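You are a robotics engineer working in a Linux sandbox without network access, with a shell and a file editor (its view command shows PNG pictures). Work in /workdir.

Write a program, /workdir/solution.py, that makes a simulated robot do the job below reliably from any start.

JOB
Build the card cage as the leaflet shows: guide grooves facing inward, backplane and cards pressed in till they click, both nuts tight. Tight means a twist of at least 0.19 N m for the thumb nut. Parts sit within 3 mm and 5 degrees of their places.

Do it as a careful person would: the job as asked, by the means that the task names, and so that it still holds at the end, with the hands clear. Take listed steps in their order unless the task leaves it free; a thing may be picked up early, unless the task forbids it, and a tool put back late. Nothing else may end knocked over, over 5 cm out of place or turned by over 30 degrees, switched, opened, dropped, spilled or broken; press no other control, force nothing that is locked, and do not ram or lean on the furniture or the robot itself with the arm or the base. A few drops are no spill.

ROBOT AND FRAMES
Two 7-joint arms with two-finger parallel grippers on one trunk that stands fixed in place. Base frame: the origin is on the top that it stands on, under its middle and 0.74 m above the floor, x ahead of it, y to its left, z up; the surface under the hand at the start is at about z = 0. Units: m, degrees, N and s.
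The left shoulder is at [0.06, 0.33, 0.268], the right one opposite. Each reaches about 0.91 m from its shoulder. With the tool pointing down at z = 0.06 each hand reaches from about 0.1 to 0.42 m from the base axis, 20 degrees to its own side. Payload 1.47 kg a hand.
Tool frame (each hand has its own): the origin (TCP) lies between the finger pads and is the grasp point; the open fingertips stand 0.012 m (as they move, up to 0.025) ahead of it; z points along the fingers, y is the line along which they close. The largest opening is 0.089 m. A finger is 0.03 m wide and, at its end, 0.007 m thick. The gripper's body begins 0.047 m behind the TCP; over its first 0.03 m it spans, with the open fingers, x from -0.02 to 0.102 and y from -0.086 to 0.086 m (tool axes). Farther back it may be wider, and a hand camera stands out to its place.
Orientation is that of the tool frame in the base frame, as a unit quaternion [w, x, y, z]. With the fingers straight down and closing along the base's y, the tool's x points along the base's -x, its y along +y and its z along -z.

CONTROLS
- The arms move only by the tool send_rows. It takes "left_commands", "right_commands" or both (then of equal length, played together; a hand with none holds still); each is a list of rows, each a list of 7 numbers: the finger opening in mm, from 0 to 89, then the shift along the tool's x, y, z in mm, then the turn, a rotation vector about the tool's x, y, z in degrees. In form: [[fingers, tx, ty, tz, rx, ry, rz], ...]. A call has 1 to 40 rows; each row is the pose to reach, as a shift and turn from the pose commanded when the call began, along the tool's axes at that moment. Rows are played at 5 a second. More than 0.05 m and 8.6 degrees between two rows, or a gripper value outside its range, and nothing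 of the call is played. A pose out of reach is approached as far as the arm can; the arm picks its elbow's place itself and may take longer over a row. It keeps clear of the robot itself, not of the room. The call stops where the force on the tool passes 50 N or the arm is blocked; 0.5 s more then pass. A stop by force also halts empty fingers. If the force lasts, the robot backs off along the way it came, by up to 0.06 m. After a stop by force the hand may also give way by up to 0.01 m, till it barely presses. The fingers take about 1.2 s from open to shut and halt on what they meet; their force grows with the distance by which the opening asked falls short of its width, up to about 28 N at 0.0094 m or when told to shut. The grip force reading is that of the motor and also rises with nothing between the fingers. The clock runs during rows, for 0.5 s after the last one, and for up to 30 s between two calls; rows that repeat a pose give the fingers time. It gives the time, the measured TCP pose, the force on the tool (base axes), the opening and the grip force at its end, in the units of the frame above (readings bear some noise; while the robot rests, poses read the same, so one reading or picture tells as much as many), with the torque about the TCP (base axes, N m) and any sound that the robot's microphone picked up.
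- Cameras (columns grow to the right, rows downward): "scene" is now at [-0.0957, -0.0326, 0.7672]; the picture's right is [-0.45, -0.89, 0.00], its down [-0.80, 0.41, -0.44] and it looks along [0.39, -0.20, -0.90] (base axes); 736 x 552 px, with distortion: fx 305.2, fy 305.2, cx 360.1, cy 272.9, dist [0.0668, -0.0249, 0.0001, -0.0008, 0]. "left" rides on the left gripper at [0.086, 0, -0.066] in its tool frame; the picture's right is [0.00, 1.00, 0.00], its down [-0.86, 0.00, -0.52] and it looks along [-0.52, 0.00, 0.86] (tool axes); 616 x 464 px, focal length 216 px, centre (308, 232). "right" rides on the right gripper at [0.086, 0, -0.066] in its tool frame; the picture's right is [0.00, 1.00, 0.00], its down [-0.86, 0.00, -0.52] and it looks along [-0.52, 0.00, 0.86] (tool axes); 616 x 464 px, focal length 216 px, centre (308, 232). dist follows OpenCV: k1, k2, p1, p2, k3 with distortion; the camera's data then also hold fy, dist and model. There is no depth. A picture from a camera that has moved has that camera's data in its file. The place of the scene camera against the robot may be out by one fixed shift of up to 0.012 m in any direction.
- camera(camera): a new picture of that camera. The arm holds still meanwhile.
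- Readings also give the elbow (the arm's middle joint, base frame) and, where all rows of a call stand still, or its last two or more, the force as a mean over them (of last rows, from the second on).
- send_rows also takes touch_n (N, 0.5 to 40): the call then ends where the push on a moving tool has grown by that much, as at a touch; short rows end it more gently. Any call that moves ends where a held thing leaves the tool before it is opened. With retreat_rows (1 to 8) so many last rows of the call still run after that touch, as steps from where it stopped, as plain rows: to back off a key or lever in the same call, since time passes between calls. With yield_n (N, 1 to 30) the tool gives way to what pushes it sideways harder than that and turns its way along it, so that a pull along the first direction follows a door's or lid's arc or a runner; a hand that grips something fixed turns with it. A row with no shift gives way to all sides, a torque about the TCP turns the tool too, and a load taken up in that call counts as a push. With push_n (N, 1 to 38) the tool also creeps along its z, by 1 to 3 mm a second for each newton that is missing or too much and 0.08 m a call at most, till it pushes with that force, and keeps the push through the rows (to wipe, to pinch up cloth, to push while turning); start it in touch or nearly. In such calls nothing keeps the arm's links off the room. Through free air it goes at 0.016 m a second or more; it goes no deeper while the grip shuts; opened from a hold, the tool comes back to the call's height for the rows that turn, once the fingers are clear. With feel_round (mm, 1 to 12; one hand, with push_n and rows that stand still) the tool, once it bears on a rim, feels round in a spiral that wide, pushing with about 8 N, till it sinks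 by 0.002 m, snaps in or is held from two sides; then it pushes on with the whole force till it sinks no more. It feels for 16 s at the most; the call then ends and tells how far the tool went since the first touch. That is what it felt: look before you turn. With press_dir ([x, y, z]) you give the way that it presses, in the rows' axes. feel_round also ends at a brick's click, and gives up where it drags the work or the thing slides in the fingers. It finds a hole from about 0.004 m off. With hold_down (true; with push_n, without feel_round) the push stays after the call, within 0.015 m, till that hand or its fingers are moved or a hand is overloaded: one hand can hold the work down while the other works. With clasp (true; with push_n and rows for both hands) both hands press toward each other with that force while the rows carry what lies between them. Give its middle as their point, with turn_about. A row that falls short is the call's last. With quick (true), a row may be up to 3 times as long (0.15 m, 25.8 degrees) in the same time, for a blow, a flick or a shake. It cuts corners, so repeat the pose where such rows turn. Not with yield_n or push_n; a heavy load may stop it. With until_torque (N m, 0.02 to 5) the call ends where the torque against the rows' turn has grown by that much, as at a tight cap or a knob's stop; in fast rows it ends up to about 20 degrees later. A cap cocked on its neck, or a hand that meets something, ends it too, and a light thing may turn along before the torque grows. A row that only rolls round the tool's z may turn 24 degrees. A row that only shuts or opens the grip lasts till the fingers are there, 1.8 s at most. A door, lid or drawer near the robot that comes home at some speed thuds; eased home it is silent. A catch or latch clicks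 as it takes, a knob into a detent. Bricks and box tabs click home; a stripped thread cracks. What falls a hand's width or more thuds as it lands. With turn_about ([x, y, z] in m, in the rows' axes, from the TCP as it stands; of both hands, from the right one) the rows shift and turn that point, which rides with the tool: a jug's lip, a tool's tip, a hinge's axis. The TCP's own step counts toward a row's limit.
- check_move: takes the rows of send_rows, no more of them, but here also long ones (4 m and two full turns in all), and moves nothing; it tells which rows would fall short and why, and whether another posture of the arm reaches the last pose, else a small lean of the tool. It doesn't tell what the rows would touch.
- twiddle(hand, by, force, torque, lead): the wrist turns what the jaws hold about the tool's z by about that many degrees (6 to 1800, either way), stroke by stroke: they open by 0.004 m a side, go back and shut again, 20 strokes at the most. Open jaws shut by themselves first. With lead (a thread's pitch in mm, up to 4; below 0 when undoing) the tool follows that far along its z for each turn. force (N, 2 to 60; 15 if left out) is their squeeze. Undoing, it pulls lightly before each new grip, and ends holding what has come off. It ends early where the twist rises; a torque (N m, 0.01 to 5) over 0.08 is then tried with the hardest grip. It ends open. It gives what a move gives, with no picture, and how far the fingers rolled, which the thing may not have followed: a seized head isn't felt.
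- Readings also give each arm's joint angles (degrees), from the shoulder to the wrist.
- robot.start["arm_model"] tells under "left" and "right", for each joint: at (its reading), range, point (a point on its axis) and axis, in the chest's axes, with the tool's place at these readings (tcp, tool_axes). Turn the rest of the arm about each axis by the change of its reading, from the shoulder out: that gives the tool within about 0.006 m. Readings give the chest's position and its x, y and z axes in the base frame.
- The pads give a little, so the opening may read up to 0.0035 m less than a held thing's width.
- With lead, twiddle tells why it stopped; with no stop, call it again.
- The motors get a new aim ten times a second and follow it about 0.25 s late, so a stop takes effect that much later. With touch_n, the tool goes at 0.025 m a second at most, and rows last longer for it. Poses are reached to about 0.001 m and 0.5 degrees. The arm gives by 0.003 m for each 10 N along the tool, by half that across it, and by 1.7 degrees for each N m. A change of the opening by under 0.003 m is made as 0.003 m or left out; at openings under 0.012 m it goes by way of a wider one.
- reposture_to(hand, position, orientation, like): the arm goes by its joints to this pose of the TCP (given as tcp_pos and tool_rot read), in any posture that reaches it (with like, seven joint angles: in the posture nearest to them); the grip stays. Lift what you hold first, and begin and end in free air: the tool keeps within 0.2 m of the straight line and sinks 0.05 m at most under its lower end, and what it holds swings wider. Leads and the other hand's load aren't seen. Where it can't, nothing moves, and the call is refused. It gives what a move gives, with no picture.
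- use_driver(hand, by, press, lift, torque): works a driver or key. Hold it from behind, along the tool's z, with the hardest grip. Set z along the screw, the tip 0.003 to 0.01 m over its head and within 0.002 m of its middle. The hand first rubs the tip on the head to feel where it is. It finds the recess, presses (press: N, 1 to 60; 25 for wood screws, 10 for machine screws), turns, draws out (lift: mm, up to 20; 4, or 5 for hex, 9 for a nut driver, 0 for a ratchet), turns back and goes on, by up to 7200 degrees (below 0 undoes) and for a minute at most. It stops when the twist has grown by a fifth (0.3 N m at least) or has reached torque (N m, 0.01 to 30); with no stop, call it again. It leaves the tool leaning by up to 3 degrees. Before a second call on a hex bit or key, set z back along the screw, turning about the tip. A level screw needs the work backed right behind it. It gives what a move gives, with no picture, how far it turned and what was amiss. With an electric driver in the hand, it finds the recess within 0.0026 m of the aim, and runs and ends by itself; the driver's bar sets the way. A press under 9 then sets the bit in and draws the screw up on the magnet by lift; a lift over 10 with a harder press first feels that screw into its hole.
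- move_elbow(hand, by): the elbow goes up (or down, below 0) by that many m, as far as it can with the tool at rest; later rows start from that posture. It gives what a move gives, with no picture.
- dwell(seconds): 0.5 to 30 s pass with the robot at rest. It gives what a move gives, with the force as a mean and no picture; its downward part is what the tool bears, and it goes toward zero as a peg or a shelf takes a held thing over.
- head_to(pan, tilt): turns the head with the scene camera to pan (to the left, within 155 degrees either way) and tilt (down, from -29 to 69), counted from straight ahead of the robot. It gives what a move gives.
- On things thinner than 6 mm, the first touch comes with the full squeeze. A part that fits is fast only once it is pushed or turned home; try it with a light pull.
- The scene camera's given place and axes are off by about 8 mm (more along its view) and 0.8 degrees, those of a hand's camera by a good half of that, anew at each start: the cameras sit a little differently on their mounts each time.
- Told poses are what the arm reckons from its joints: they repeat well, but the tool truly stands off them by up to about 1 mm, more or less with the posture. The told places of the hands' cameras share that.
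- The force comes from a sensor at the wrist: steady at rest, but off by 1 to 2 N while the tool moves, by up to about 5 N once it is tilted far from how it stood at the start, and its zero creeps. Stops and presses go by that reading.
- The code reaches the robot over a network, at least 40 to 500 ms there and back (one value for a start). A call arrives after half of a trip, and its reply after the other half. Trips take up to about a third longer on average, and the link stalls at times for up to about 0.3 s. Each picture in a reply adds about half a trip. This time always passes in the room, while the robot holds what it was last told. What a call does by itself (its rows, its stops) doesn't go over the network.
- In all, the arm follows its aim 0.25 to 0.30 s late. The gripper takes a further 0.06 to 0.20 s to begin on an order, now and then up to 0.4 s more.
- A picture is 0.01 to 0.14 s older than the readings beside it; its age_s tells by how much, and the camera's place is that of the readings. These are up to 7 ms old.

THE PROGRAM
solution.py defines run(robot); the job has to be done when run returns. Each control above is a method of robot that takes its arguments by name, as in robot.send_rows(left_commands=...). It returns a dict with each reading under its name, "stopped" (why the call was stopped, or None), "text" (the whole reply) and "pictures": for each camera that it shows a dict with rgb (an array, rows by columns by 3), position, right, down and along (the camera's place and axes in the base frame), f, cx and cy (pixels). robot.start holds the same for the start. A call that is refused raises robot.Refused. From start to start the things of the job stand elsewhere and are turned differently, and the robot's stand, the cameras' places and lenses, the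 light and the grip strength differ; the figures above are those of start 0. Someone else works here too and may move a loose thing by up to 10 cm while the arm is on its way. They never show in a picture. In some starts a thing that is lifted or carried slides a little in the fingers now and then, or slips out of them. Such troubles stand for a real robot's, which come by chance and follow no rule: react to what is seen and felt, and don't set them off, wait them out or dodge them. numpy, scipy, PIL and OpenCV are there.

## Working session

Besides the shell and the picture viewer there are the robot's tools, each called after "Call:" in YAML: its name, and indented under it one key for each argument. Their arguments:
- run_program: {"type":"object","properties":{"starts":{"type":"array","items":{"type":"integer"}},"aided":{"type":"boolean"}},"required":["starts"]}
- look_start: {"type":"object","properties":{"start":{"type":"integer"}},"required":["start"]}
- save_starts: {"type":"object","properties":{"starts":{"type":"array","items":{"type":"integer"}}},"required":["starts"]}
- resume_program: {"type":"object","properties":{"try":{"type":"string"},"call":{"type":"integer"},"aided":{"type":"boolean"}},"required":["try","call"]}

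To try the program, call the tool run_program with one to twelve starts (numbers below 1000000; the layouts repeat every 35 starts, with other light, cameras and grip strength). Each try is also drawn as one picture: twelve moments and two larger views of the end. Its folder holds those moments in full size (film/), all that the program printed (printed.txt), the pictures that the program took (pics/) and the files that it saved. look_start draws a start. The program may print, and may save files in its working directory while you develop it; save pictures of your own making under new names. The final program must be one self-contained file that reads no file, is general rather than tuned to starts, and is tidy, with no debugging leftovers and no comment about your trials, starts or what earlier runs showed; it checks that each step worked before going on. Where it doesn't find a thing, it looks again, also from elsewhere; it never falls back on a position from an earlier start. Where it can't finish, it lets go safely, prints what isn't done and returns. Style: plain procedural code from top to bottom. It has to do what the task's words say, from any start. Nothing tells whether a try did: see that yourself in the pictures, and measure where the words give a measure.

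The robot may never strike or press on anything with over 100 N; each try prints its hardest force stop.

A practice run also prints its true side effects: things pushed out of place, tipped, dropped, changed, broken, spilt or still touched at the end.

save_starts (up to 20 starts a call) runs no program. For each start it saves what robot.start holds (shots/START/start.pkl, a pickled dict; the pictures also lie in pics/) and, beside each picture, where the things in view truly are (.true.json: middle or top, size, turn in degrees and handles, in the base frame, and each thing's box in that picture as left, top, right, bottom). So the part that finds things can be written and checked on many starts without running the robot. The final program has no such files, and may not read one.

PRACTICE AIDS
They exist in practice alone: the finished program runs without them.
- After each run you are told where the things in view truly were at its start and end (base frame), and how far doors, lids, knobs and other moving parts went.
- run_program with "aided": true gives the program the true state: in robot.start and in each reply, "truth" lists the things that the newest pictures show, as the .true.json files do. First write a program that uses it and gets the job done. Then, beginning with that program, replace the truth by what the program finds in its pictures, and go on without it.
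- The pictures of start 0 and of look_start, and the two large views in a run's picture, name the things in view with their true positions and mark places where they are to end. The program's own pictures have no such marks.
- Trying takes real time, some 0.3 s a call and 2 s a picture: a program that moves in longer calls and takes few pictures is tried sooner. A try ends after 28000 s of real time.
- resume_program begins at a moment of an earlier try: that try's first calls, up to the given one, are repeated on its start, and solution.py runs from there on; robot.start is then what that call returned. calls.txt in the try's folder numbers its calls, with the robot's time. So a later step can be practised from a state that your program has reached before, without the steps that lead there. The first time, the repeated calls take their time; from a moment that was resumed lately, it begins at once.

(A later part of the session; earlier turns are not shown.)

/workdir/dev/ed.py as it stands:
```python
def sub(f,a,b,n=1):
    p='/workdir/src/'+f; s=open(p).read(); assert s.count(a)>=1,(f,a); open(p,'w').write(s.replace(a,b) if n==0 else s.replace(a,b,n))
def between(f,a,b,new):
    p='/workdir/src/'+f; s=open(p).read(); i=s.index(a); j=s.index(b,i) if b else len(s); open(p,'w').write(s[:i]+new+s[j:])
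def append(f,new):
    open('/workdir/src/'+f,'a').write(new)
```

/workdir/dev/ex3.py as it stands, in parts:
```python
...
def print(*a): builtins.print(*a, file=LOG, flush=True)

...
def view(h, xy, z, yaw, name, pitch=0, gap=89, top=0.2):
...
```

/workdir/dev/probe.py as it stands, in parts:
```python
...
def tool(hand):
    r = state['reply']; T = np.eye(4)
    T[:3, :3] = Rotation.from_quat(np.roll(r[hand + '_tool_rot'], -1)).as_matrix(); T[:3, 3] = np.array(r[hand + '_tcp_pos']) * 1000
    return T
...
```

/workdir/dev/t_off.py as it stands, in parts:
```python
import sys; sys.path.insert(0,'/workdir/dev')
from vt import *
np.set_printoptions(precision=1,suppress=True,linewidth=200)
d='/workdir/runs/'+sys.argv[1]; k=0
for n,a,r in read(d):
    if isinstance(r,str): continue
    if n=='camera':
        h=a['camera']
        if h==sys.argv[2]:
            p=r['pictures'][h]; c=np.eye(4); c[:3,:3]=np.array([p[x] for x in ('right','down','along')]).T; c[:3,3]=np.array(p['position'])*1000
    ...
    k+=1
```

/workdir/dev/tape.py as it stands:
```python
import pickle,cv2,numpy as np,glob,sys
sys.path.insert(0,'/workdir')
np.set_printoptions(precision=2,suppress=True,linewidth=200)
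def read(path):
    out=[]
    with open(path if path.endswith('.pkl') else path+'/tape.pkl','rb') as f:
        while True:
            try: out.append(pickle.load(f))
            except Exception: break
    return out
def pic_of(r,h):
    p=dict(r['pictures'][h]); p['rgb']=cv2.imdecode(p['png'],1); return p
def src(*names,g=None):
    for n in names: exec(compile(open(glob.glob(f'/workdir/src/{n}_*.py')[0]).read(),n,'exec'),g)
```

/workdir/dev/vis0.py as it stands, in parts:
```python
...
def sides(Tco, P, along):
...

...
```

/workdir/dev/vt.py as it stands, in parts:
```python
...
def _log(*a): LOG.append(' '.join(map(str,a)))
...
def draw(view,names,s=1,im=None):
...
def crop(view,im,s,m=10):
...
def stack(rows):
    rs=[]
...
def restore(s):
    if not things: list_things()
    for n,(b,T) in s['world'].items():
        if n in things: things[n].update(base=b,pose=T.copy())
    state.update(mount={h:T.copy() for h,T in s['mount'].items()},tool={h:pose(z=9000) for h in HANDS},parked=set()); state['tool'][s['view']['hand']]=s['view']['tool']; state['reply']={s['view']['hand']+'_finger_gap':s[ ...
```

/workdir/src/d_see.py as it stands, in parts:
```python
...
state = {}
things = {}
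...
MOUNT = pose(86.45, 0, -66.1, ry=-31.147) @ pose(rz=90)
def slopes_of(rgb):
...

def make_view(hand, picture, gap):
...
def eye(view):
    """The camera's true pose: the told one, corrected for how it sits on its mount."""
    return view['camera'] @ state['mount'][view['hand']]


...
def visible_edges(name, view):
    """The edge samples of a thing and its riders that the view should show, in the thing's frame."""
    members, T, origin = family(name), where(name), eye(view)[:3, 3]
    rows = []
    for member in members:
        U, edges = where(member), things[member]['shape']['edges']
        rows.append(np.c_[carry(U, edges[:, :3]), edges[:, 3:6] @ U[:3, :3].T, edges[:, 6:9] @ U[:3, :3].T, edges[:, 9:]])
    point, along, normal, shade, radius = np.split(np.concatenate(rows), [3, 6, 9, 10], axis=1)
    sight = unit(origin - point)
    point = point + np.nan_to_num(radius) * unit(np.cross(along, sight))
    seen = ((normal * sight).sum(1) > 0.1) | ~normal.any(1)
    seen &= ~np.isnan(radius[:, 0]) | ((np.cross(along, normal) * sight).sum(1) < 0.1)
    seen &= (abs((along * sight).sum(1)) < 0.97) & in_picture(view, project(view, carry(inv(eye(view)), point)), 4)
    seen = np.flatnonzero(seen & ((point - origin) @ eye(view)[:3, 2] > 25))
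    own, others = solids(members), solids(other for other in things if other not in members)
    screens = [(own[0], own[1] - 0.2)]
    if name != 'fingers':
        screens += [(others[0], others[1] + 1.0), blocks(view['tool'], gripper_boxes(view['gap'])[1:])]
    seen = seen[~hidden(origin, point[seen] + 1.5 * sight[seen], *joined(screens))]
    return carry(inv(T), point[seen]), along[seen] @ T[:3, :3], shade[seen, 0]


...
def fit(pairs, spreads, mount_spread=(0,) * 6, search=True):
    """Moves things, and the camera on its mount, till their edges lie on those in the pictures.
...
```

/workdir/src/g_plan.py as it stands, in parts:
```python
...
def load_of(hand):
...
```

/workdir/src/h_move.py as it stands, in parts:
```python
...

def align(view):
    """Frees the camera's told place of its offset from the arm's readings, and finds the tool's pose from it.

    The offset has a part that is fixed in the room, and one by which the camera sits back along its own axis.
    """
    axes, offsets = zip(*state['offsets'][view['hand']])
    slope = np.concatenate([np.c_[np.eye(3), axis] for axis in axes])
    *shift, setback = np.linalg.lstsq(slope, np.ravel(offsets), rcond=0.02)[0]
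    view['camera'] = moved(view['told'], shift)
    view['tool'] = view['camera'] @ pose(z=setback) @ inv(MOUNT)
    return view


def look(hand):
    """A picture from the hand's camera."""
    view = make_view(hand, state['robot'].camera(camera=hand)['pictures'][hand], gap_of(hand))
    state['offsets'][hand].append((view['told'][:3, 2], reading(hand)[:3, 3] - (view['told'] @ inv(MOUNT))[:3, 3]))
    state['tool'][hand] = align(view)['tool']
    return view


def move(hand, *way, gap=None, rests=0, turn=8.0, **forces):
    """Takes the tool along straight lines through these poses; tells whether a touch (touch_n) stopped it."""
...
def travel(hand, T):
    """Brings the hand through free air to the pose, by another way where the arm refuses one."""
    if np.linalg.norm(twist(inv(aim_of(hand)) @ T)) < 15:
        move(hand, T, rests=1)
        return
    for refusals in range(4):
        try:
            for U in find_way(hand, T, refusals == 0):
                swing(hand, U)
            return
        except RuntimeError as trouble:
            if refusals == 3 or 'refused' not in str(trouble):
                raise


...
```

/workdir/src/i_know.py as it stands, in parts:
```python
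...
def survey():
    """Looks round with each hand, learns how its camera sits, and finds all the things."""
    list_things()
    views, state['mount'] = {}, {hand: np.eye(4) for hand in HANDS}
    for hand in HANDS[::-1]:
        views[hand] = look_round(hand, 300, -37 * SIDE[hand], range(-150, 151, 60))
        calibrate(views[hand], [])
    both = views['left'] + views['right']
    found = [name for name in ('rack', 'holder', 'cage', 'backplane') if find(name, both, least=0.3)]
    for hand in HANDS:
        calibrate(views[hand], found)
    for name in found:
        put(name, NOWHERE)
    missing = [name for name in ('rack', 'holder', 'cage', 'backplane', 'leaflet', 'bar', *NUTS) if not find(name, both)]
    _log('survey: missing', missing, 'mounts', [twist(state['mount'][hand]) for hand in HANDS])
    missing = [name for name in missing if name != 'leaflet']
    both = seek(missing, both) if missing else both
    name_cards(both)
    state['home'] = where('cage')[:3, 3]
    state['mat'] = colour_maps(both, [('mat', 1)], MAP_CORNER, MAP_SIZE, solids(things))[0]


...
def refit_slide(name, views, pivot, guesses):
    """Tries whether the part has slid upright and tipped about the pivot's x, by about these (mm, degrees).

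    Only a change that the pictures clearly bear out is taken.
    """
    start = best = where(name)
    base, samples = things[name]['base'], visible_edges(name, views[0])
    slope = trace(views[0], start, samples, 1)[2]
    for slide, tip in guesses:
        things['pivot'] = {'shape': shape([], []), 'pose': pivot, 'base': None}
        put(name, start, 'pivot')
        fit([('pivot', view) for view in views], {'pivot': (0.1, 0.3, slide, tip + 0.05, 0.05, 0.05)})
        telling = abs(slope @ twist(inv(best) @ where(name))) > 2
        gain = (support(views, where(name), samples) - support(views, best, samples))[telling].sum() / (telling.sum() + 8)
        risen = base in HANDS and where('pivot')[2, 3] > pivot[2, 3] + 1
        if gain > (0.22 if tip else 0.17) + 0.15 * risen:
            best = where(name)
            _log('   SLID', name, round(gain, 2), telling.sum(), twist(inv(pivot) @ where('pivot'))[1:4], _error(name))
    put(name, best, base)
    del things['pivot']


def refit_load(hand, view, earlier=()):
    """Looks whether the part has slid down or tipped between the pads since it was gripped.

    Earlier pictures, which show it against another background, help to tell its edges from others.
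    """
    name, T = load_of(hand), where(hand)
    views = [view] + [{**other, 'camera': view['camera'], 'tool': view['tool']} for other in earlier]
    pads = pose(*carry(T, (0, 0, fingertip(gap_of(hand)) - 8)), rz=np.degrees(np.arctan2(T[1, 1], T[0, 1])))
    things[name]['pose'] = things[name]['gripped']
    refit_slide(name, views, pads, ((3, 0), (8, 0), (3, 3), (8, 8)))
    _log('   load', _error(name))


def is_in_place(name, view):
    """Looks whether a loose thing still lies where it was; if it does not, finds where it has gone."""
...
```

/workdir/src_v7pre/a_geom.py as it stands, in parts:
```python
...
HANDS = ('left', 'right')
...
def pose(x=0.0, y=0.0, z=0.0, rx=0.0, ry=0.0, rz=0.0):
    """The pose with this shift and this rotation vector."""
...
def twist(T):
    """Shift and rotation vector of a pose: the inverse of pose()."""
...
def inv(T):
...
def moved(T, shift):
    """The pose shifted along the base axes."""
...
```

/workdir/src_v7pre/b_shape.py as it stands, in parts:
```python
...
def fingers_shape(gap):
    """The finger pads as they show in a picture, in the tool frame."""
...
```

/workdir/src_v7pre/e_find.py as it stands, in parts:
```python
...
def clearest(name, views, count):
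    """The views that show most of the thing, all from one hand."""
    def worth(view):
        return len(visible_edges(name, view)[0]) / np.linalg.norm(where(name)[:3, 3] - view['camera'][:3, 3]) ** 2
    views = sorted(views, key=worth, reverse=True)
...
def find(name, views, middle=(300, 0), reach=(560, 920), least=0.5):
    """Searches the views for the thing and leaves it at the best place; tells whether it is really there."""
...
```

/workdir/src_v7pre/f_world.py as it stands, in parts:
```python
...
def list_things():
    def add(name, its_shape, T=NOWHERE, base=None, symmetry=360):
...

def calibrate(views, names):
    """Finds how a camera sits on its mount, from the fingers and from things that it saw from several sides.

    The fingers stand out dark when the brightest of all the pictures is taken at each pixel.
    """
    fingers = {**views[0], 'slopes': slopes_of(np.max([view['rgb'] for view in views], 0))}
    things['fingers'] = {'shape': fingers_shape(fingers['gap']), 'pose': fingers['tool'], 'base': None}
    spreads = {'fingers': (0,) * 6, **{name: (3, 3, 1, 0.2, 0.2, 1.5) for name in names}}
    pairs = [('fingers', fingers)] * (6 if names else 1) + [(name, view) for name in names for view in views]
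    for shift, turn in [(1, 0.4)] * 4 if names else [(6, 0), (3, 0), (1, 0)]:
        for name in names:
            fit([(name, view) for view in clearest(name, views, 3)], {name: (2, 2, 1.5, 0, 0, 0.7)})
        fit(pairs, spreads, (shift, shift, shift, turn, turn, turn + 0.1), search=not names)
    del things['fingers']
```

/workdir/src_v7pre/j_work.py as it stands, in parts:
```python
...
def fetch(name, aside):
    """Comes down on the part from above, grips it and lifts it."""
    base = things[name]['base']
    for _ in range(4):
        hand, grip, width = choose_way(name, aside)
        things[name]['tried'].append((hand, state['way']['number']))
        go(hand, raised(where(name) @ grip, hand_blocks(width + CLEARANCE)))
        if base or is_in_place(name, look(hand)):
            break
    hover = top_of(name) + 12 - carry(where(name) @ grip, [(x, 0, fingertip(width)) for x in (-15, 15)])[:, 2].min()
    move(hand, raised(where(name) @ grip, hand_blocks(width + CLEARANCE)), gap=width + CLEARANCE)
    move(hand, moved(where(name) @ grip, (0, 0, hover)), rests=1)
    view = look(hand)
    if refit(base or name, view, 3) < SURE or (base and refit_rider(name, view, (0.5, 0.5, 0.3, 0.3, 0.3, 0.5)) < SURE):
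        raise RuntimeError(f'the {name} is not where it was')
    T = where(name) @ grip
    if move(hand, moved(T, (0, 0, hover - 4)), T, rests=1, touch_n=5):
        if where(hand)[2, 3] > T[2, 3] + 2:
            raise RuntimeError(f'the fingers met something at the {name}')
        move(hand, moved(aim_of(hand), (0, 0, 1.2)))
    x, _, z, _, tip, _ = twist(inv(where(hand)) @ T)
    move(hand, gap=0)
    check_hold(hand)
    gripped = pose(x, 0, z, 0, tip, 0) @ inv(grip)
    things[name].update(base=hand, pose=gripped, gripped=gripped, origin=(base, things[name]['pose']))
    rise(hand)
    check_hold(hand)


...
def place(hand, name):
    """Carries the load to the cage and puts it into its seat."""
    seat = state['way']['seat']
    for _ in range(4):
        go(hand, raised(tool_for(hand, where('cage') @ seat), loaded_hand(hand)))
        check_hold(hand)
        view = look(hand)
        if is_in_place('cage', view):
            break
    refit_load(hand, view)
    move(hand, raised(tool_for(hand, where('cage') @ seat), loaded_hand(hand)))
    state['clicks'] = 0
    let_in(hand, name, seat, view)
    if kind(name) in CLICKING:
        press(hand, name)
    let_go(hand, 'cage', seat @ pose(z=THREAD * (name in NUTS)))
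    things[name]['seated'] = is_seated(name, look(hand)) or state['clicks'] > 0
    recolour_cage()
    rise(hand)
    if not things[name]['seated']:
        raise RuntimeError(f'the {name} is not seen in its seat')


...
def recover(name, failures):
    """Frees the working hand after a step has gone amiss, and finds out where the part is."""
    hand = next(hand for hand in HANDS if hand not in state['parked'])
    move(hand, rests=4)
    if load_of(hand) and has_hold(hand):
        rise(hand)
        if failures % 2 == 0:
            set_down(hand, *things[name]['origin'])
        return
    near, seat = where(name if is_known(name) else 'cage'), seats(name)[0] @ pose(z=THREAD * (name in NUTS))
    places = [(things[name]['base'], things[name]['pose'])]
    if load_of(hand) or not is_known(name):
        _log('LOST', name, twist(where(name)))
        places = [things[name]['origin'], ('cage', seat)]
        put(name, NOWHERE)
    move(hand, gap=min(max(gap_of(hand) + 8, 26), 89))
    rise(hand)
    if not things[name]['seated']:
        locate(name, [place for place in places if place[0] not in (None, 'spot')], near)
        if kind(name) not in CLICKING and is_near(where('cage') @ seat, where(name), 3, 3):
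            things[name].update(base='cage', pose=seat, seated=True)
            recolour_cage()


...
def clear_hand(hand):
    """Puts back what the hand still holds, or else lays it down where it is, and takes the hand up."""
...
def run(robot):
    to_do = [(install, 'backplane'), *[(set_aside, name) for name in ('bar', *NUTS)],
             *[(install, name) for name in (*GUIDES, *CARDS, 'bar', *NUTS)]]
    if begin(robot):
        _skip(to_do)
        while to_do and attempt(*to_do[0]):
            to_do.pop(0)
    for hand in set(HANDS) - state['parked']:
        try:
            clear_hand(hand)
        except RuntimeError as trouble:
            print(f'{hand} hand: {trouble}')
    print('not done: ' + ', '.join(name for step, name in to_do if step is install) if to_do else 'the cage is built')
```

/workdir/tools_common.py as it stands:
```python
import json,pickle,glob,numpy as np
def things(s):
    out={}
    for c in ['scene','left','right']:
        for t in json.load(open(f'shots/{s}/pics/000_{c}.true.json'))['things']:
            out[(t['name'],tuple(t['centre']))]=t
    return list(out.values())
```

```bash
cd /workdir && for s in 1 4 23 12; do echo "== $s"; sed -n '/==== first nut/,$p' runs/033_start$s/log.txt | grep -E "^(====|DROPPED|FOUND|PLAN|TROUBLE|PUT OFF|ROLL|cpu)" | grep -v experiment | cut -c1-140; done
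```

```text
== 1
==== first nut at call 73
PLAN first nut left 12 [  -0.     -0.     27.85 -127.28  127.28    0.  ] (278.1, -64.8) (153.7, -15.8) 
DROPPED first nut [178.52  78.37] [7.01 9.15 0.  ]
FOUND first nut [189.31  93.     0.06  -0.03   0.01  -0.27] TRUE-EST [-77.9 -81.4  -0.1] yaw 95.3 tilt 0
PLAN first nut left 12 [  0.     0.    27.85 127.28 127.28  -0.  ] (270.0, -61.4) (153.8, -15.8) 
DROPPED first nut [189.29  93.4 ] [16.1  20.88  0.  ]
FOUND first nut [214.81 124.56   0.18  -0.02  -0.01  88.84] TRUE-EST [-114.6  101.5   -0.2] yaw 6.2 tilt 0
PLAN first nut left 24 [  -0.     -1.36   30.08 -122.05  122.05   10.68] (257.2, -53.0) (153.8, -15.8) 
==== second nut at call 177
PLAN second nut left 32 [  0.     4.63  32.02 110.4  110.4  -29.58] (321.5, -80.7) (360.2, -10.0) 
DROPPED second nut [116.23  12.41] [0. 0. 0.]
FOUND second nut [ 97.87 205.02  -0.81  -0.    -0.   -79.87] TRUE-EST [-1.1 -0.7  0.8] yaw -0.1 tilt 180
PLAN second nut left 36 [  0.     2.86  31.48 116.4  116.4  -20.53] (130.6, -73.1) (360.4, -10.0) 
TROUBLE second nut stopped in row 5 (left hand): the held thing left the tool; the commanded pose is now the measured one
FOUND second nut [ 98.18 204.94  -0.66   0.     0.   -54.56] TRUE-EST [-1.   0.5  0.7] yaw -25.4 tilt 180
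PLAN second nut left 37 [  -0.     -2.86   31.48 -116.4   116.4    20.53] (130.8, -73.0) (360.3, -10.0) 
DROPPED second nut [ 98.52 199.42] [13.94  3.24  0.  ]
FOUND second nut [138.85 211.05  13.8  171.37  55.06   0.02] TRUE-EST [ 0.1  0.1 -0.2] yaw 138.4 tilt 180
TROUBLE second nut no hand can bring the second nut to its seat
cpu 386.201661326
== 4
==== first nut at call 85
PLAN first nut left 10 [  -0.     -0.     27.85 -127.28  127.28    0.  ] (652.3, -64.1) (299.7, -12.9) 
DROPPED first nut [ 344.02 -257.27] [-0.  0.  0.]
FOUND first nut [ 301.95 -283.8     0.07   -0.02   -0.     34.45] TRUE-EST [-35.3 100.4  -0. ] yaw -137.5 tilt 0
PLAN first nut right 13 [  -0.     -0.     27.85 -127.28  127.28    0.  ] (246.3, 10.8) (659.8, 63.8) 
DROPPED first nut [ 301.77 -283.59] [0.14 5.39 0.  ]
FOUND first nut [ 302.06 -271.42    0.21   -0.06    0.     90.  ] TRUE-EST [50.4 86.  -0.1] yaw 167.0 tilt 0
PLAN first nut right 13 [  0.     0.    27.85 127.28 127.28  -0.  ] (249.0, 13.6) (659.9, 63.8) 
==== second nut at call 209
PLAN second nut left 12 [  -0.     -1.36   30.08 -122.05 -122.05  -10.68] (572.7, -74.2) (389.5, -44.8) 
DROPPED second nut [ 215.29 -220.12] [0. 0. 0.]
FOUND second nut [ 291.35 -218.91   12.66   71.05   66.54   66.49] TRUE-EST [-0.7  0.3 -0.3] yaw -179.3 tilt 90
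TROUBLE second nut no hand can bring the second nut to its seat
cpu 62.084392210999994
== 23
==== first nut at call 85
PLAN first nut right 41 [  -0.     -2.86   31.48 -116.4   116.4    20.53] (129.3, 55.0) (393.5, 64.3) 
DROPPED first nut [ 135.02 -222.7 ] [8.02 9.71 0.  ]
FOUND first nut [ 102.66 -188.65   13.86 -127.7   126.84   -0.  ] TRUE-EST [ 170.1 -400.2   -0.1] yaw -161.4 tilt 0
PLAN first nut left 121 [ -0.    15.2  -15.74  42.89  42.89 -82.39] (520.4, -85.3) (245.0, -46.5) True
FOUND first nut [229.36 151.44  12.2   76.11 -57.42 -57.4 ] TRUE-EST [ 563.3   -5.2 -131.8] yaw -118.9 tilt 0
PLAN first nut right 64 [ -0.    18.03  22.48  90.73 -90.73  52.38] (510.4, 70.6) (477.6, 70.4) True
PLAN first nut right 1 [  0.     0.    27.85 127.28 127.28  -0.  ] (477.6, 70.4) (393.0, 64.1) 
TROUBLE first nut stopped in row 6 (right hand): the held thing left the tool; the commanded pose is now the measured one
FOUND first nut [ 184.77  135.47   13.25 -127.7   126.85   -0.01] TRUE-EST [ 493.6 -315.9   -0.7] yaw -108.2 tilt 0
PLAN first nut right 138 [ -0.    15.2  -15.74  42.89  42.89 -82.39] (481.9, 75.0) (511.0, 70.7) True
FOUND first nut [232.26 151.64  11.9   74.67 -60.16 -60.14] TRUE-EST [ 553.8   -5.  -164.4] yaw -115.3 tilt 0
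PLAN first nut right 76 [  0.    18.03  22.48  90.73 -90.73  52.38] (511.5, 70.3) (477.6, 70.4) True
PLAN first nut right 1 [  -0.     -0.     27.85 -127.28  127.28    0.  ] (477.6, 70.4) (393.2, 64.2) 
DROPPED first nut [219.76 120.57] [ 0. -0.  0.]
FOUND first nut [222.64 118.51  -0.56   0.02   0.01  33.24] TRUE-EST [ -24.8 -551.1    0.8] yaw 133.8 tilt 0
PLAN first nut left 5 [  0.     0.    27.85 127.28 127.28  -0.  ] (266.8, -52.4) (351.1, -60.8) 
==== second nut at call 373
PLAN second nut right 7 [  0.     0.    27.85 127.28 127.28  -0.  ] (445.1, -3.3) (553.9, 48.0) 
DROPPED second nut [ 504.41 -356.14] [-0.  0.  0.]
FOUND second nut [ 504.28 -354.96   -0.39   -0.08   -0.03  -90.3 ] TRUE-EST [ 0.  -0.3  0.4] yaw -113.7 tilt 0
PLAN second nut right 1 [  -0.     -0.     27.85 -127.28  127.28    0.  ] (445.0, -3.2) (553.4, 48.0) 
DROPPED second nut [ 504.45 -354.91] [-0.  0.  0.]
FOUND second nut [ 501.98 -345.64   -0.36    0.05    0.09  178.22] TRUE-EST [ 0.  -0.6  0.4] yaw -18.2 tilt 0
PLAN second nut right 10 [  -0.     -1.36   30.08 -122.05  122.05   10.68] (442.3, -2.0) (553.5, 48.0) 
cpu 351.660076885
== 12
==== first nut at call 108
PLAN first nut right 37 [  -0.     -2.86   31.48 -116.4   116.4    20.53] (139.5, 4.9) (289.3, 66.6) 
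DROPPED first nut [ 201.54 -316.83] [0. 0. 0.]
FOUND first nut [ 110.68 -251.08   -0.65    0.     -0.01   54.44] TRUE-EST [-0.9  1.4  0.6] yaw 1.6 tilt 180
TROUBLE first nut no hand can bring the first nut to its seat
==== second nut at call 133
PLAN second nut right 22 [  -0.     -1.36   30.08 -122.05  122.05   10.68] (170.5, -71.3) (374.8, 33.0) 
DROPPED second nut [ 116.33 -492.12] [0. 0. 0.]
FOUND second nut [ 193.56 -441.08   13.49 -127.44 -127.1     0.03] TRUE-EST [189.9 -85.1  -0.5] yaw -67.0 tilt 180
PLAN second nut right 144 [ -0.    15.2  -15.74  42.89  42.89 -82.39] (173.7, -39.7) (641.1, 67.5) True
FOUND second nut [306.19 261.69  12.17  28.75 111.01 110.96] TRUE-EST [ -76.6   -5.4 -550.9] yaw -94.9 tilt 180
PLAN second nut left 68 [  0.    14.42  24.37 110.4  110.4  -29.58] (255.5, -15.5) (372.0, -53.7) True
PLAN second nut left 1 [  0.     0.    27.85 127.28 127.28  -0.  ] (372.0, -53.7) (553.2, -55.4) 
DROPPED second nut [280.14  29.68] [-0.47 -5.07  0.  ]
FOUND second nut [ 291.33   80.74   -0.11   -0.04   -0.05 -145.78] TRUE-EST [337.3 171.8  -0.2] yaw -158.2 tilt 180
PLAN second nut right 4 [  0.     0.    27.85 127.28 127.28  -0.  ] (471.4, 60.6) (374.6, 33.1) 
cpu 157.10690947499998
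```

```bash
cd /workdir && grep survey runs/033_start55/log.txt | cut -c1-200; sed -n '/==== bar/,$p' runs/033_start55/log.txt | grep -v -E "camera|cand|^  \[" | cut -c1-165 | head -70; tail -32 runs/033_start55/log.txt | grep -E "File|Error" | cut -c1-120
```

```text
survey: missing ['rack', 'first nut', 'second nut'] mounts [array([ 2.6 ,  1.36,  1.93, -0.19, -0.03, -0.41]), array([ 2.64,  8.05,  0.25,  0.04,  0.28, -0.25])]
==== bar at call 89
PLAN bar right 28 [  0.   -40.    28.45 127.28 127.28  -0.  ] (474.6, 83.9) (454.2, 59.0) 
   way round 2 0
   refit bar 0.69 [ 7.32 -3.41  1.58  0.04 -0.14 -0.01] TRUE-EST [-6.3  5.2  0.2] yaw 179.7 tilt 0
PLAN bar right 3 [  0.     0.    28.45 127.28 127.28  -0.  ] (441.2, 84.8) (454.2, 59.0) 
   refit bar 0.61 [-0.05  0.68  0.97  0.03 -0.01  0.21] TRUE-EST [-6.5 34.4  0.3] yaw 179.8 tilt 0
PLAN bar right 13 [  -0.     -1.38   30.68 -122.05 -122.05  -10.68] (480.7, 82.6) (454.2, 59.0) 
   refit bar 0.72 [-0.37 -2.14  1.1  -0.01  0.   -0.07] TRUE-EST [-6.3 -6.   0.3] yaw -180.0 tilt 0
PLAN bar right 3 [  -0.     -0.     28.45 -127.28  127.28    0.  ] (471.5, 83.1) (454.2, 59.0) 
   refit bar 0.73 [-0.42  0.76  1.45  0.02 -0.    0.05] TRUE-EST [ 6.8 -2.7  0.4] yaw 0.1 tilt 0
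   refit bar 0.55 [ 0.89 -7.43 -0.44  0.    0.   -0.02] TRUE-EST [5.9 4.7 0.8] yaw 0.1 tilt 0
   refit cage 0.25 [13.63  0.91 -1.77  0.    0.    1.7 ] TRUE-EST [-14.   -1.1   2.2] yaw -2.3 tilt 0
   refit cage 0.23 [11.43  5.48 -1.36  0.19  0.13  0.91] TRUE-EST [-12.5  -4.1   0.7] yaw -1.3 tilt 0
   refit cage 0.23 [11.38  5.66 -1.67  0.19  0.17  0.94] TRUE-EST [-12.7  -4.4   0.8] yaw -1.3 tilt 0
   refit cage 0.19 [ 4.21  8.11 -1.26  0.27  0.4   1.3 ] TRUE-EST [-5.6 -6.3  1. ] yaw -1.7 tilt 0
Traceback (most recent call last):
  File "solution.py", line 1869, in run
    _run(_Tap(robot))
    ~~~~^^^^^^^^^^^^^
  File "solution.py", line 1794, in run
    while to_do and attempt(*to_do[0]):
                    ~~~~~~~^^^^^^^^^^^
  File "solution.py", line 1893, in attempt
    step(name); return True
    ~~~~^^^^^^
  File "solution.py", line 1728, in install
    advance(name)
    ~~~~~~~^^^^^^
  File "solution.py", line 1711, in advance
    place(things[name]['base'], name)
    ~~~~~^^^^^^^^^^^^^^^^^^^^^^^^^^^^
  File "solution.py", line 1880, in place
    return _place(hand, name)
  File "solution.py", line 1577, in place
    refit_load(hand, view)
    ~~~~~~~~~~^^^^^^^^^^^^
  File "solution.py", line 1280, in refit_load
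    refit_slide(name, views, pads, ((3, 0), (8, 0), (3, 3), (8, 8)))
    ~~~~~~~~~~~^^^^^^^^^^^^^^^^^^^^^^^^^^^^^^^^^^^^^^^^^^^^^^^^^^^^^
  File "solution.py", line 1256, in refit_slide
    slope = trace(views[0], start, samples, 1)[2]
            ~~~~~^^^^^^^^^^^^^^^^^^^^^^^^^^^^^
  File "solution.py", line 470, in trace
    gx, gy = (cv2.remap(slope, at, None, cv2.INTER_CUBIC) for slope in view['slopes'])
    ^^^^^^
  File "solution.py", line 470, in <genexpr>
    gx, gy = (cv2.remap(slope, at, None, cv2.INTER_CUBIC) for slope in view['slopes'])
              ~~~~~~~~~^^^^^^^^^^^^^^^^^^^^^^^^^^^^^^^^^^
cv2.error: OpenCV(4.12.0) /io/opencv/modules/imgproc/src/imgwarp.cpp:1703: error: (-215:Assertion failed) !_map1.empty() in function 'remap'


cpu 54.347536962999996
  File "solution.py", line 1893, in attempt
  File "solution.py", line 1728, in install
  File "solution.py", line 1711, in advance
  File "solution.py", line 1880, in place
  File "solution.py", line 1577, in place
  File "solution.py", line 1280, in refit_load
  File "solution.py", line 1256, in refit_slide
  File "solution.py", line 470, in trace
  File "solution.py", line 470, in <genexpr>
```

```bash
cd /workdir && cat > dev/t_cal.py <<'E'
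import sys; sys.path.insert(0,'/workdir/dev')
from vt import *
np.set_printoptions(precision=2,suppress=True,linewidth=200)
def survey_views(d):
    V={h:[] for h in HANDS}; gap={h:89 for h in HANDS}; state['offsets']={h:[] for h in HANDS}
    for n,a,r in read(d):
        if isinstance(r,str): continue
        if n=='camera':
            h=a['camera']; v=make_view(h,pic_of(r,h),gap[h]); V[h].append(v)
            state['offsets'][h].append((v['told'][:3,2],np.array(last[h+'_tcp_pos'])*1000-(v['told']@inv(MOUNT))[:3,3]))
            if len(V['left'])==6: break
        elif 'left_finger_gap' in r: gap={h:r[h+'_finger_gap']*1000 for h in HANDS}; last=r
    for h in HANDS: V[h]=[align(v) for v in V[h]]
    return V
if __name__=='__main__':
    V=survey_views('/workdir/runs/'+sys.argv[1]); list_things(); state.update(mount={h:np.eye(4) for h in HANDS},tool={h:pose(z=9000) for h in HANDS}); ims=[]
    for h in HANDS:
        calibrate(V[h],[]); print(h,V[h][0]['f'],twist(inv(V[h][0]['tool'])@V[h][0]['camera'])[:3],twist(state['mount'][h]))
        rgb=np.max([v['rgb'] for v in V[h]],0); v={**V[h][0],'rgb':rgb,'slopes':slopes_of(rgb)}
        things['fingers']={'shape':fingers_shape(v['gap']),'pose':v['tool'],'base':None}
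        im=draw(v,['fingers'],3); ims.append([crop(v,im,3,25)]); del things['fingers']
    cv2.imwrite('/workdir/dev/o.png',stack(ims))
E
python3 dev/t_cal.py 033_start55
```

```text
left 216.1 [ 86.46   0.   -66.12] [ 2.58  1.69  1.78 -0.   -0.   -0.36]
right 216.1 [ 82.47  -0.   -59.51] [ 3.45  7.91  0.56 -0.    0.   -0.01]
```

View /workdir/dev/o.png

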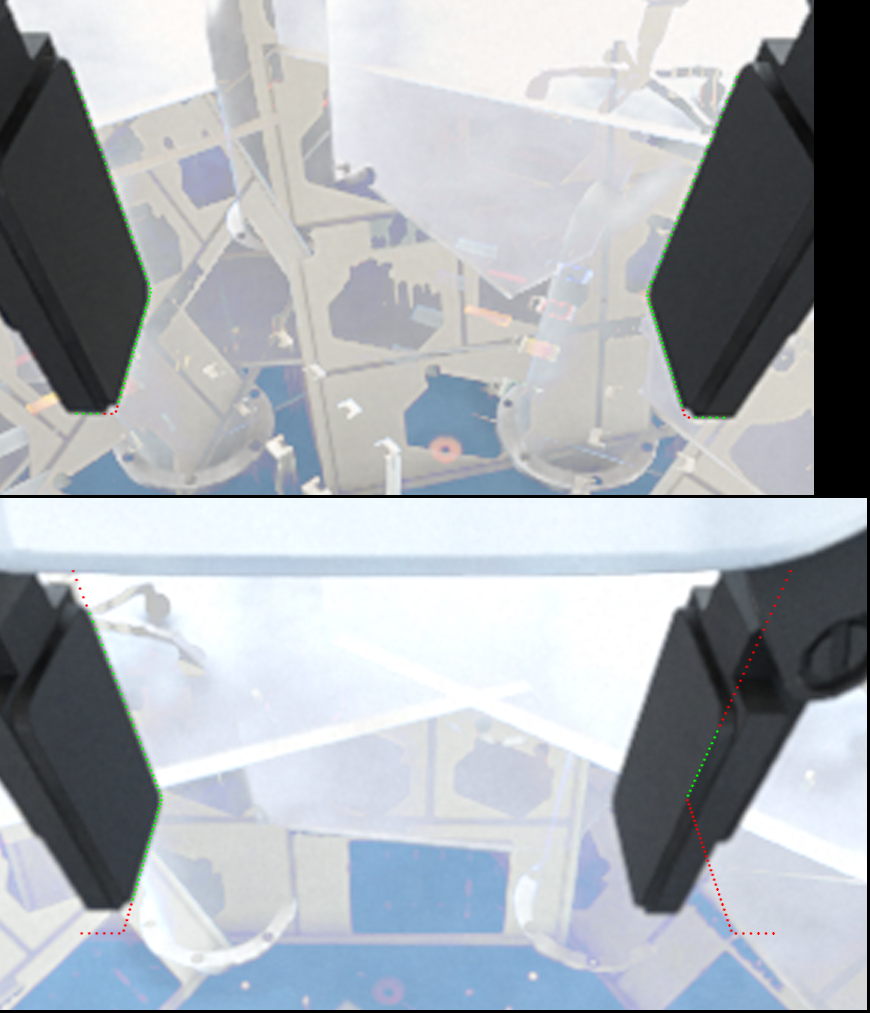

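```bash
cd /workdir && cat > dev/t_cal2.py <<'E'
from t_cal import *
seen=set()
for d in sorted(glob.glob('/workdir/runs/0[23]*_start*'))[::-1]:
    s=int(d.split('start')[-1])
    if s in seen or not os.path.exists(d+'/tape.pkl') or 'survey:' not in open(d+'/log.txt').read(): continue
    seen.add(s); V=survey_views(d); list_things(); state.update(tool={h:pose(z=9000) for h in HANDS}); out=f'{s:3d}'
    for h in HANDS:
        v=V[h][0]; setback=twist(inv(v['tool']@MOUNT)@v['camera'])[2]; res=[]
        f={**v,'camera':v['tool']@MOUNT,'slopes':slopes_of(np.max([w['rgb'] for w in V[h]],0))}
        things['fingers']={'shape':fingers_shape(v['gap']),'pose':v['tool'],'base':None}
        for z in (0,-10,10):
            state['mount']={h:pose(z=z)}
            for sh in (6,3,1): m=fit([('fingers',f)],{'fingers':(0,)*6},(sh,sh,sh,0,0,0.1))
            res.append((m,twist(state['mount'][h])[:3]))
        del things['fingers']
        out+=f' | {h[0]} told {setback:4.1f} {np.array([r[0] for r in res])} {max(res,key=lambda r:r[0])[1].round(1)}'
    print(out,flush=True)
E
cd dev && timeout 560 python3 t_cal2.py
```

```text
 55 | l told -0.0 [0.95 0.95 0.95] [2.6 1.7 1.8] | r told  7.7 [0.94 0.94 0.47] [ -3.7   1.7 -10.5]
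  4 | l told -0.0 [0.96 0.96 0.96] [ 0.4  0.2 -4.2] | r told -0.0 [0.96 0.96 0.96] [0.9 0.5 3.4]
 23 | l told -0.1 [0.95 0.95 0.95] [-1.6 -2.5 -3. ] | r told -1.1 [0.95 0.94 0.94] [0.5 6.1 3.5]
 12 | l told  0.1 [0.94 0.94 0.94] [ 6.3 -3.7 -3.7] | r told -0.1 [0.94 0.94 0.94] [ 1.5  3.2 -8.3]
  1 | l told -0.0 [0.95 0.95 0.95] [-1.9  0.5 -8.4] | r told  0.1 [0.94 0.94 0.94] [ 4.1  0.4 -5.8]
 33 | l told  0.1 [0.93 0.93 0.93] [-2.1  3.9  3.8] | r told  0.0 [0.94 0.94 0.94] [ 3.3 -3.5 -4.2]
 31 | l told -0.0 [0.96 0.96 0.96] [3.2 1.3 1.1] | r told -0.1 [0.95 0.95 0.95] [-2.4 -1.9 -3.9]
  2 | l told -0.0 [0.96 0.96 0.96] [-3.9 -2.6 -1.4] | r told -0.1 [0.93 0.93 0.93] [  0.   -1.4 -10.2]
 74 | l told  0.1 [0.95 0.95 0.95] [ 1.7 -1.3 -0.3] | r told  0.0 [0.95 0.95 0.95] [ 0.4 -2.5 -3.1]
 73 | l told  0.1 [0.95 0.95 0.95] [-5.5  0.3 -3.1] | r told -0.1 [0.96 0.96 0.96] [ 2.2 -2.  -0.1]
 72 | l told -0.0 [0.94 0.94 0.94] [2.3 3.  5.5] | r told -0.2 [0.96 0.96 0.96] [ 4.4  2.3 -2.8]
 71 | l told  0.1 [0.94 0.94 0.94] [ 4.6 -2.1  5.6] | r told  0.1 [0.95 0.95 0.95] [-2.8  0.9  2.1]
 70 | l told  2.2 [0.95 0.95 0.95] [ -2.   -0.4 -10.9] | r told  0.0 [0.94 0.94 0.94] [-1.4 -0.4 -2.5]
 69 | l told -0.0 [0.94 0.31 0.94] [-2.  -0.9 17.4] | r told -0.1 [0.96 0.96 0.96] [-0.1  2.5 -4.7]
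 68 | l told -0.0 [0.95 0.95 0.51] [ 0.5 -1.4 -9.4] | r told  0.2 [0.94 0.94 0.94] [ 1.2 -3.6 -6.1]
 67 | l told  0.2 [0.96 0.96 0.96] [-0.9 -3.7 -9.8] | r told  0.0 [0.95 0.95 0.95] [ 1.3 -1.8  1.3]
 66 | l told -0.1 [0.95 0.95 0.95] [ 1.4  3.  -3.4] | r told -0.1 [0.96 0.96 0.96] [ 3.2 -3.  -5.2]
 60 | l told -0.1 [0.96 0.96 0.96] [-7.3 -2.1 -5.4] | r told -0.0 [0.94 0.94 0.94] [-1.7 -0.5 -9.8]
 58 | l told  1.3 [0.94 0.94 0.94] [ -0.9   2.  -10.7] | r told  0.0 [0.94 0.94 0.94] [ 1.3 -1.2 -4.4]
 34 | l told -0.1 [0.95 0.95 0.95] [-0.7 -3.1  1.6] | r told  0.0 [0.94 0.94 0.94] [-0.5  0.4 -6.6]
 32 | l told -0.2 [0.96 0.96 0.96] [-4.3  0.7 -4. ] | r told  0.0 [0.96 0.96 0.96] [ 2.6 -1.7  1.2]
  7 | l told  0.2 [0.94 0.94 0.94] [ 0.9 -2.  -8.4] | r told  0.1 [0.94 0.94 0.94] [5.4 3.2 1.1]
 20 | l told  0.2 [0.95 0.95 0.95] [  0.6   0.5 -11. ] | r told -0.1 [0.95 0.95 0.95] [-1.3  1.9  3.8]
 14 | l told -0.1 [0.95 0.95 0.95] [ 3.4 -2.   0.4] | r told -0.0 [0.94 0.94 0.94] [-3.8  3.3 -3.3]
 65 | l told -0.2 [0.96 0.96 0.96] [2.9 3.9 6.8] | r told  0.1 [0.94 0.94 0.94] [-3.5 -1.1 -3.9]
 63 | l told -0.1 [0.95 0.95 0.95] [-3.4 -2.7 -3.3] | r told -0.0 [0.95 0.56 0.95] [-3.7 -0.6  9.8]
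 62 | l told  0.0 [0.95 0.95 0.95] [-4.3 -0.5  0.4] | r told -0.2 [0.96 0.96 0.96] [ 1.9 -1.8 -3.6]
 61 | l told -0.1 [0.95 0.95 0.95] [ 2.6  1.1 -3.1] | r told  0.0 [0.94 0.94 0.94] [-0.4  1.1 -2.4]
 59 | l told -0.0 [0.95 0.95 0.95] [ 3.9 -2.3 -3.6] | r told  0.1 [0.96 0.96 0.96] [-0.6 -5.4  1.2]
 57 | l told -0.0 [0.95 0.95 0.95] [ 5.1  0.7 -3.9] | r told  0.0 [0.95 0.95 0.95] [0.3 1.  9.7]
 56 | l told  1.0 [0.96 0.96 0.96] [ -1.2  -0.2 -10.3] | r told -0.1 [0.94 0.94 0.94] [ 0.8  2.  -6.4]
 54 | l told -0.1 [0.95 0.95 0.51] [ 5.6  0.4 -6.2] | r told -0.0 [0.93 0.93 0.93] [-0.7 -0.2 -4.2]
 53 | l told -0.1 [0.96 0.96 0.96] [-1.5 -0.6 -2.3] | r told  0.0 [0.96 0.96 0.96] [ 2.1 -1.7  1.2]
 52 | l told  0.1 [0.95 0.95 0.95] [-0.5 -2.3 -2.7] | r told  0.1 [0.95 0.95 0.95] [-3.2  0.7  2.7]
 51 | l told  0.3 [0.94 0.36 0.94] [ 0.9 -0.7 16.1] | r told  0.0 [0.94 0.94 0.94] [ 2.   0.1 -4.9]
 49 | l told  0.1 [0.96 0.96 0.96] [-0.4 -0.5  0.6] | r told  0.2 [0.95 0.95 0.95] [2.3 3.5 2.4]
 48 | l told  0.2 [0.97 0.97 0.97] [-0.4  2.9 -1.6] | r told -0.0 [0.94 0.94 0.94] [ 0.9  1.7 -6.8]
 47 | l told -0.2 [0.95 0.95 0.95] [ 2.2  2.7 -3.3] | r told -0.1 [0.95 0.95 0.95] [-1.2  1.3  1.9]
 46 | l told -0.0 [0.95 0.95 0.95] [0.7 0.6 3.6] | r told  0.1 [0.96 0.96 0.96] [ 0.3  1.2 -2.1]
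 45 | l told -0.4 [0.94 0.54 0.94] [ 0.7  5.8 11.8] | r told -0.0 [0.95 0.95 0.95] [0.7 5.1 0.2]
 44 | l told -0.1 [0.95 0.95 0.95] [-1.7  0.7  1.5] | r told  0.1 [0.96 0.96 0.96] [ 1.8 -2.1  4.3]
 42 | l told  0.0 [0.95 0.95 0.96] [ 7.  -1.3 -0.3] | r told  0.0 [0.94 0.94 0.94] [-0.7  3.5 -2.7]
 40 | l told -0.1 [0.94 0.94 0.93] [-1.3  2.4 -1.2] | r told -0.1 [0.95 0.95 0.95] [-5.2 -3.5 -4.9]
 39 | l told -0.1 [0.94 0.94 0.94] [  1.9   4.1 -10.8] | r told  1.7 [0.95 0.95 0.95] [ -1.1   1.9 -11.1]
 26 | l told  0.1 [0.96 0.29 0.96] [ 4.5 -2.6 10.5] | r told  0.0 [0.95 0.95 0.95] [ 3.2  4.8 -0.2]
 19 | l told -0.2 [0.95 0.95 0.95] [ 3.9 -8.7  0.1] | r told -0.1 [0.95 0.95 0.95] [-1.5 -4.5 -1.2]
```

```bash
cd /workdir && python3 dev/t_off.py 033_start23 right | head -14; grep -n -m16 -E "^  \[" runs/033_start23/log.txt | cut -c1-150
```

```text
7 [ 300.3 -149.9  331.1] yaw 67 off [-0.3  0.6 -1. ] tool [-0.4  0.5  1. ] rot [ 0.  -0.1  0.1]
9 [ 300.3 -149.6  330.6] yaw 127 off [-0.6  0.3 -0.7] tool [-0.6  0.3  0.7] rot [0.2 0.  0.1]
11 [ 300.8 -149.6  330.3] yaw -173 off [-1.1  0.  -0.5] tool [-1.1 -0.2  0.5] rot [-0.   0.1  0.1]
13 [ 300.1 -149.   330.2] yaw -113 off [-0.5 -0.4 -0.4] tool [-0.6 -0.3  0.4] rot [-0.1  0.  -0. ]
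15 [ 299.5 -148.8  330.4] yaw -53 off [ 0.1 -0.5 -0.7] tool [-0.5 -0.2  0.7] rot [-0.1 -0.1 -0. ]
17 [ 299.3 -149.2  330.2] yaw 7 off [ 0.3 -0.  -0.6] tool [-0.2 -0.1  0.6] rot [-0.  -0.   0.1]
42 [ 94.6 184.2 178.8] yaw 112 off [-0.7  0.5 -0.6] tool [-0.5  0.5  0.8] rot [ 0.   0.1 -0. ]
45 [ 95.5 183.9  55.9] yaw 112 off [-0.5  0.5 -0.8] tool [-0.3  0.3  1. ] rot [ 0.1  0.  -0.1]
51 [320.6  16.8 182.4] yaw -74 off [-0.3 -0.7 -0.6] tool [-0.3 -0.5  0.8] rot [-0.1  0.1 -0. ]
54 [321.   14.4  71.7] yaw -74 off [-0.4 -0.5 -0.5] tool [-0.2 -0.5  0.6] rot [-0.1 -0.   0.1]
62 [320.9  14.4  80.4] yaw -74 off [-0.3 -0.5 -0.5] tool [-0.2 -0.4  0.6] rot [-0.1 -0.   0.1]
92 [ 136.1 -221.7  178. ] yaw -120 off [-0.8 -0.5 -0.4] tool [-0.6 -0.4  0.7] rot [-0.1  0.2  0.2]
95 [ 135.2 -222.1   55.3] yaw -120 off [-0.5 -0.1 -0.7] tool [-0.1 -0.4  0.8] rot [-0.1  0.1  0. ]
103 [231.2  23.9 331. ] yaw 124 off [-0.7  0.7 -1.2] tool [-1.   0.1  1.2] rot [0.1 0.1 0.1]
1:  [1] 1s send l  p=[431.1 167.7 330.4] F=[0.1, -0.2, 0.1] M=[0.03, 0.02, 0.01] g=88.7  
2:  [2] 2s send r  p=[ 368.1 -134.   329.7] F=[0.3, 0.3, -0.2] M=[-0.04, 0.05, 0.0] g=88.7  
3:  [3] 6s repo l  p=[252.5 245.9 329.6] F=[0.4, 0.2, 0.1] M=[-0.02, 0.06, 0.01] g=88.7  
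4:  [4] 9s repo l  p=[  5.  532.9 329.9] F=[0.5, 0.2, 0.0] M=[-0.03, 0.07, 0.01] g=88.7  
5:  [5] 11s repo l  p=[-38.3 697.4 330.2] F=[0.2, -0.1, 0.1] M=[0.01, 0.04, 0.01] g=88.7  
6:  [6] 18s repo r  p=[ 300.  -149.3  330.1] F=[0.0, 0.4, -0.1] M=[-0.06, 0.0, 0.0] g=88.7  
7:  [7] camera right 
8:  [8] 20s repo r  p=[ 299.7 -149.3  329.9] F=[0.2, 0.3, -0.4] M=[-0.05, 0.03, 0.0] g=88.7  
9:  [9] camera right 
10:  [10] 22s repo r  p=[ 299.7 -149.6  329.8] F=[0.3, 0.2, -0.1] M=[-0.04, 0.04, 0.0] g=88.7  
11:  [11] camera right 
12:  [12] 25s repo r  p=[ 299.6 -149.4  329.8] F=[0.2, 0.7, 0.0] M=[-0.1, 0.02, 0.0] g=88.7  
13:  [13] camera right 
14:  [14] 27s repo r  p=[ 299.6 -149.3  329.7] F=[0.5, 0.0, 0.2] M=[0.0, 0.08, 0.0] g=88.7  
15:  [15] camera right 
16:  [16] 29s repo r  p=[ 299.6 -149.2  329.6] F=[0.0, 0.4, 0.1] M=[-0.05, -0.01, 0.0] g=88.7  
```

```bash
cd /workdir && python3 - <<'E'
import sys; sys.path.insert(0,'dev')
from ed import *
between('h_move.py','def align(view):','def look(hand)','''def align(view):
    """Works out the tool's pose from the camera's told one, which is steadier than the arm's readings.

    The two differ by a shift that is fixed in the room and by one along the camera's own axis.
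    """
    axes, offsets = zip(*state['offsets'][view['hand']])
    slope = np.concatenate([np.c_[np.eye(3), axis] for axis in axes])
    *shift, along = np.linalg.lstsq(slope, np.ravel(offsets), rcond=0.02)[0]
    view['tool'] = moved(view['told'], shift) @ pose(z=along) @ inv(MOUNT)
    return view


''')
sub('d_see.py','''    """The camera's true pose: the told one, corrected for how it sits on its mount."""
    return view['camera'] @ state['mount'][view['hand']]''','''    """The camera's true pose, from how it was found to sit on the tool."""
    return view['tool'] @ state['mount'][view['hand']]''')
sub('e_find.py',"view['camera'][:3, 3]","eye(view)[:3, 3]")
sub('i_know.py',"{**other, 'camera': view['camera'], 'tool': view['tool']}","{**other, 'tool': view['tool']}")
sub('i_know.py',"""    views, state['mount'] = {}, {hand: np.eye(4) for hand in HANDS}
""","""    views, state['mount'] = {}, {}
""")
sub('i_know.py',"[twist(state['mount'][hand]) for hand in HANDS])","[twist(inv(MOUNT) @ state['mount'][hand]) for hand in HANDS])")
sub('i_know.py',"""        calibrate(views[hand], [])
""","""        calibrate_roughly(views[hand])
""")
between('f_world.py','def calibrate(views, names):',None,'''def fingers_view(views):
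    """Adds the fingers to the things, and returns a view in which they stand out dark: the brightest of all."""
    things['fingers'] = {'shape': fingers_shape(views[0]['gap']), 'pose': views[0]['tool'], 'base': None}
    return {**views[0], 'slopes': slopes_of(np.max([view['rgb'] for view in views], 0))}


def calibrate_roughly(views):
    """Finds about where a camera sits on the tool, from the fingers alone."""
    hand, pairs, results = views[0]['hand'], [('fingers', fingers_view(views))], []
    for along in (0, 10, -10):
        state['mount'][hand] = MOUNT @ pose(z=along)
        for shift in (6, 3, 1):
            match = fit(pairs, {'fingers': (0,) * 6}, (shift, shift, shift, 0, 0, 0.1))
        results.append((match, state['mount'][hand]))
    state['mount'][hand] = max(results, key=lambda result: result[0])[1]
    del things['fingers']


def calibrate(views, names):
    """Finds just how a camera sits, from the fingers and from things that it saw from several sides."""
    pairs = [('fingers', fingers_view(views))] * 6 + [(name, view) for name in names for view in views]
    spreads = {'fingers': (0,) * 6, **{name: (3, 3, 1, 0.2, 0.2, 1.5) for name in names}}
    for _ in range(4):
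        for name in names:
            fit([(name, view) for view in clearest(name, views, 3)], {name: (2, 2, 1.5, 0, 0, 0.7)})
        fit(pairs, spreads, (1, 1, 1, 0.4, 0.4, 0.5), search=False)
    del things['fingers']
''')
sub('i_know.py',"""    base, samples = things[name]['base'], visible_edges(name, views[0])
""","""    base, samples = things[name]['base'], visible_edges(name, views[0])
    if len(samples[0]) == 0:
        return
""")
sub('j_work.py',"""        if is_in_place('cage', view):
            break
    refit_load""","""        if is_in_place('cage', view):
            break
    else:
        raise RuntimeError('the cage is not where it was')
    refit_load""")
sub('j_work.py',"""        if base or is_in_place(name, look(hand)):
            break
    hover""","""        if base or is_in_place(name, look(hand)):
            break
    else:
        raise RuntimeError(f'the {name} is not where it was')
    hover""")
sub('j_work.py',"""    hand = next(hand for hand in HANDS if hand not in state['parked'])
    move(hand, rests=4)""","""    hand = max(HANDS, key=lambda side: (load_of(side) is not None, side not in state['parked']))
    move(hand, rests=4)""")
sub('j_work.py',"""        except RuntimeError as trouble:
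            print(f'{name}: {trouble}')
            _log('TROUBLE', name, trouble)
""","""        except Exception as trouble:
            print(f'{name}: {trouble}')
            _log('TROUBLE', name, trouble, '' if isinstance(trouble, RuntimeError) else _tb.format_exc())
""")
sub('j_work.py',"""        except RuntimeError as trouble:
            print(f'looking round: {trouble}')
            _log('TROUBLE survey', trouble)
""","""        except Exception as trouble:
            print(f'looking round: {trouble}')
            _log('TROUBLE survey', trouble, '' if isinstance(trouble, RuntimeError) else _tb.format_exc())
""")
sub('j_work.py',"""    for hand in set(HANDS) - state['parked']:
        try:
            clear_hand(hand)
        except RuntimeError as trouble:""","""    for hand in [hand for hand in HANDS if hand not in state['parked'] or load_of(hand)]:
        try:
            clear_hand(hand)
        except Exception as trouble:""")
E
grep -n "'camera'\]" src/*.py; sed -i "s/state.update(mount={h:np.eye(4) for h in HANDS}/state.update(mount={h:MOUNT.copy() for h in HANDS}/" dev/vt.py
python3 - <<'E'
s=open('/workdir/dev/vt.py').read()
s=s.replace("state.update(mount={h:T.copy() for h,T in s['mount'].items()}","state.update(mount={h:(T.copy() if np.linalg.norm(T[:3,3])>50 else MOUNT@T) for h,T in s['mount'].items()}")
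open('/workdir/dev/vt.py','w').write(s)
E
python3 build.py dev && cat > dev/t_cal3.py <<'E'
from t_cal import *
for r in sys.argv[1:]:
    V=survey_views('/workdir/runs/'+r); list_things(); state.update(mount={},tool={h:pose(z=9000) for h in HANDS})
    for h in HANDS: calibrate_roughly(V[h])
    both=V['left']+V['right']; found=[n for n in ('rack','holder','cage','backplane') if find(n,both,least=0.3)]
    for h in HANDS: calibrate(V[h],found)
    print(r,found,[twist(inv(MOUNT)@state['mount'][h]) for h in HANDS],flush=True)
E
cd dev && python3 t_cal3.py 033_start55 030_start69
```

```text
033_start55 ['rack', 'holder', 'cage', 'backplane'] [array([ 2.64,  1.37,  1.92, -0.2 , -0.05, -0.4 ]), array([ -5.13,   1.81, -10.51,   0.06,   0.52,  -0.5 ])]
030_start69 ['rack', 'holder', 'cage', 'backplane'] [array([-2.33, -0.99, 17.45, -0.09,  0.16, -0.31]), array([ 0.23,  2.41, -4.6 , -0.09, -0.12,  0.25])]
```

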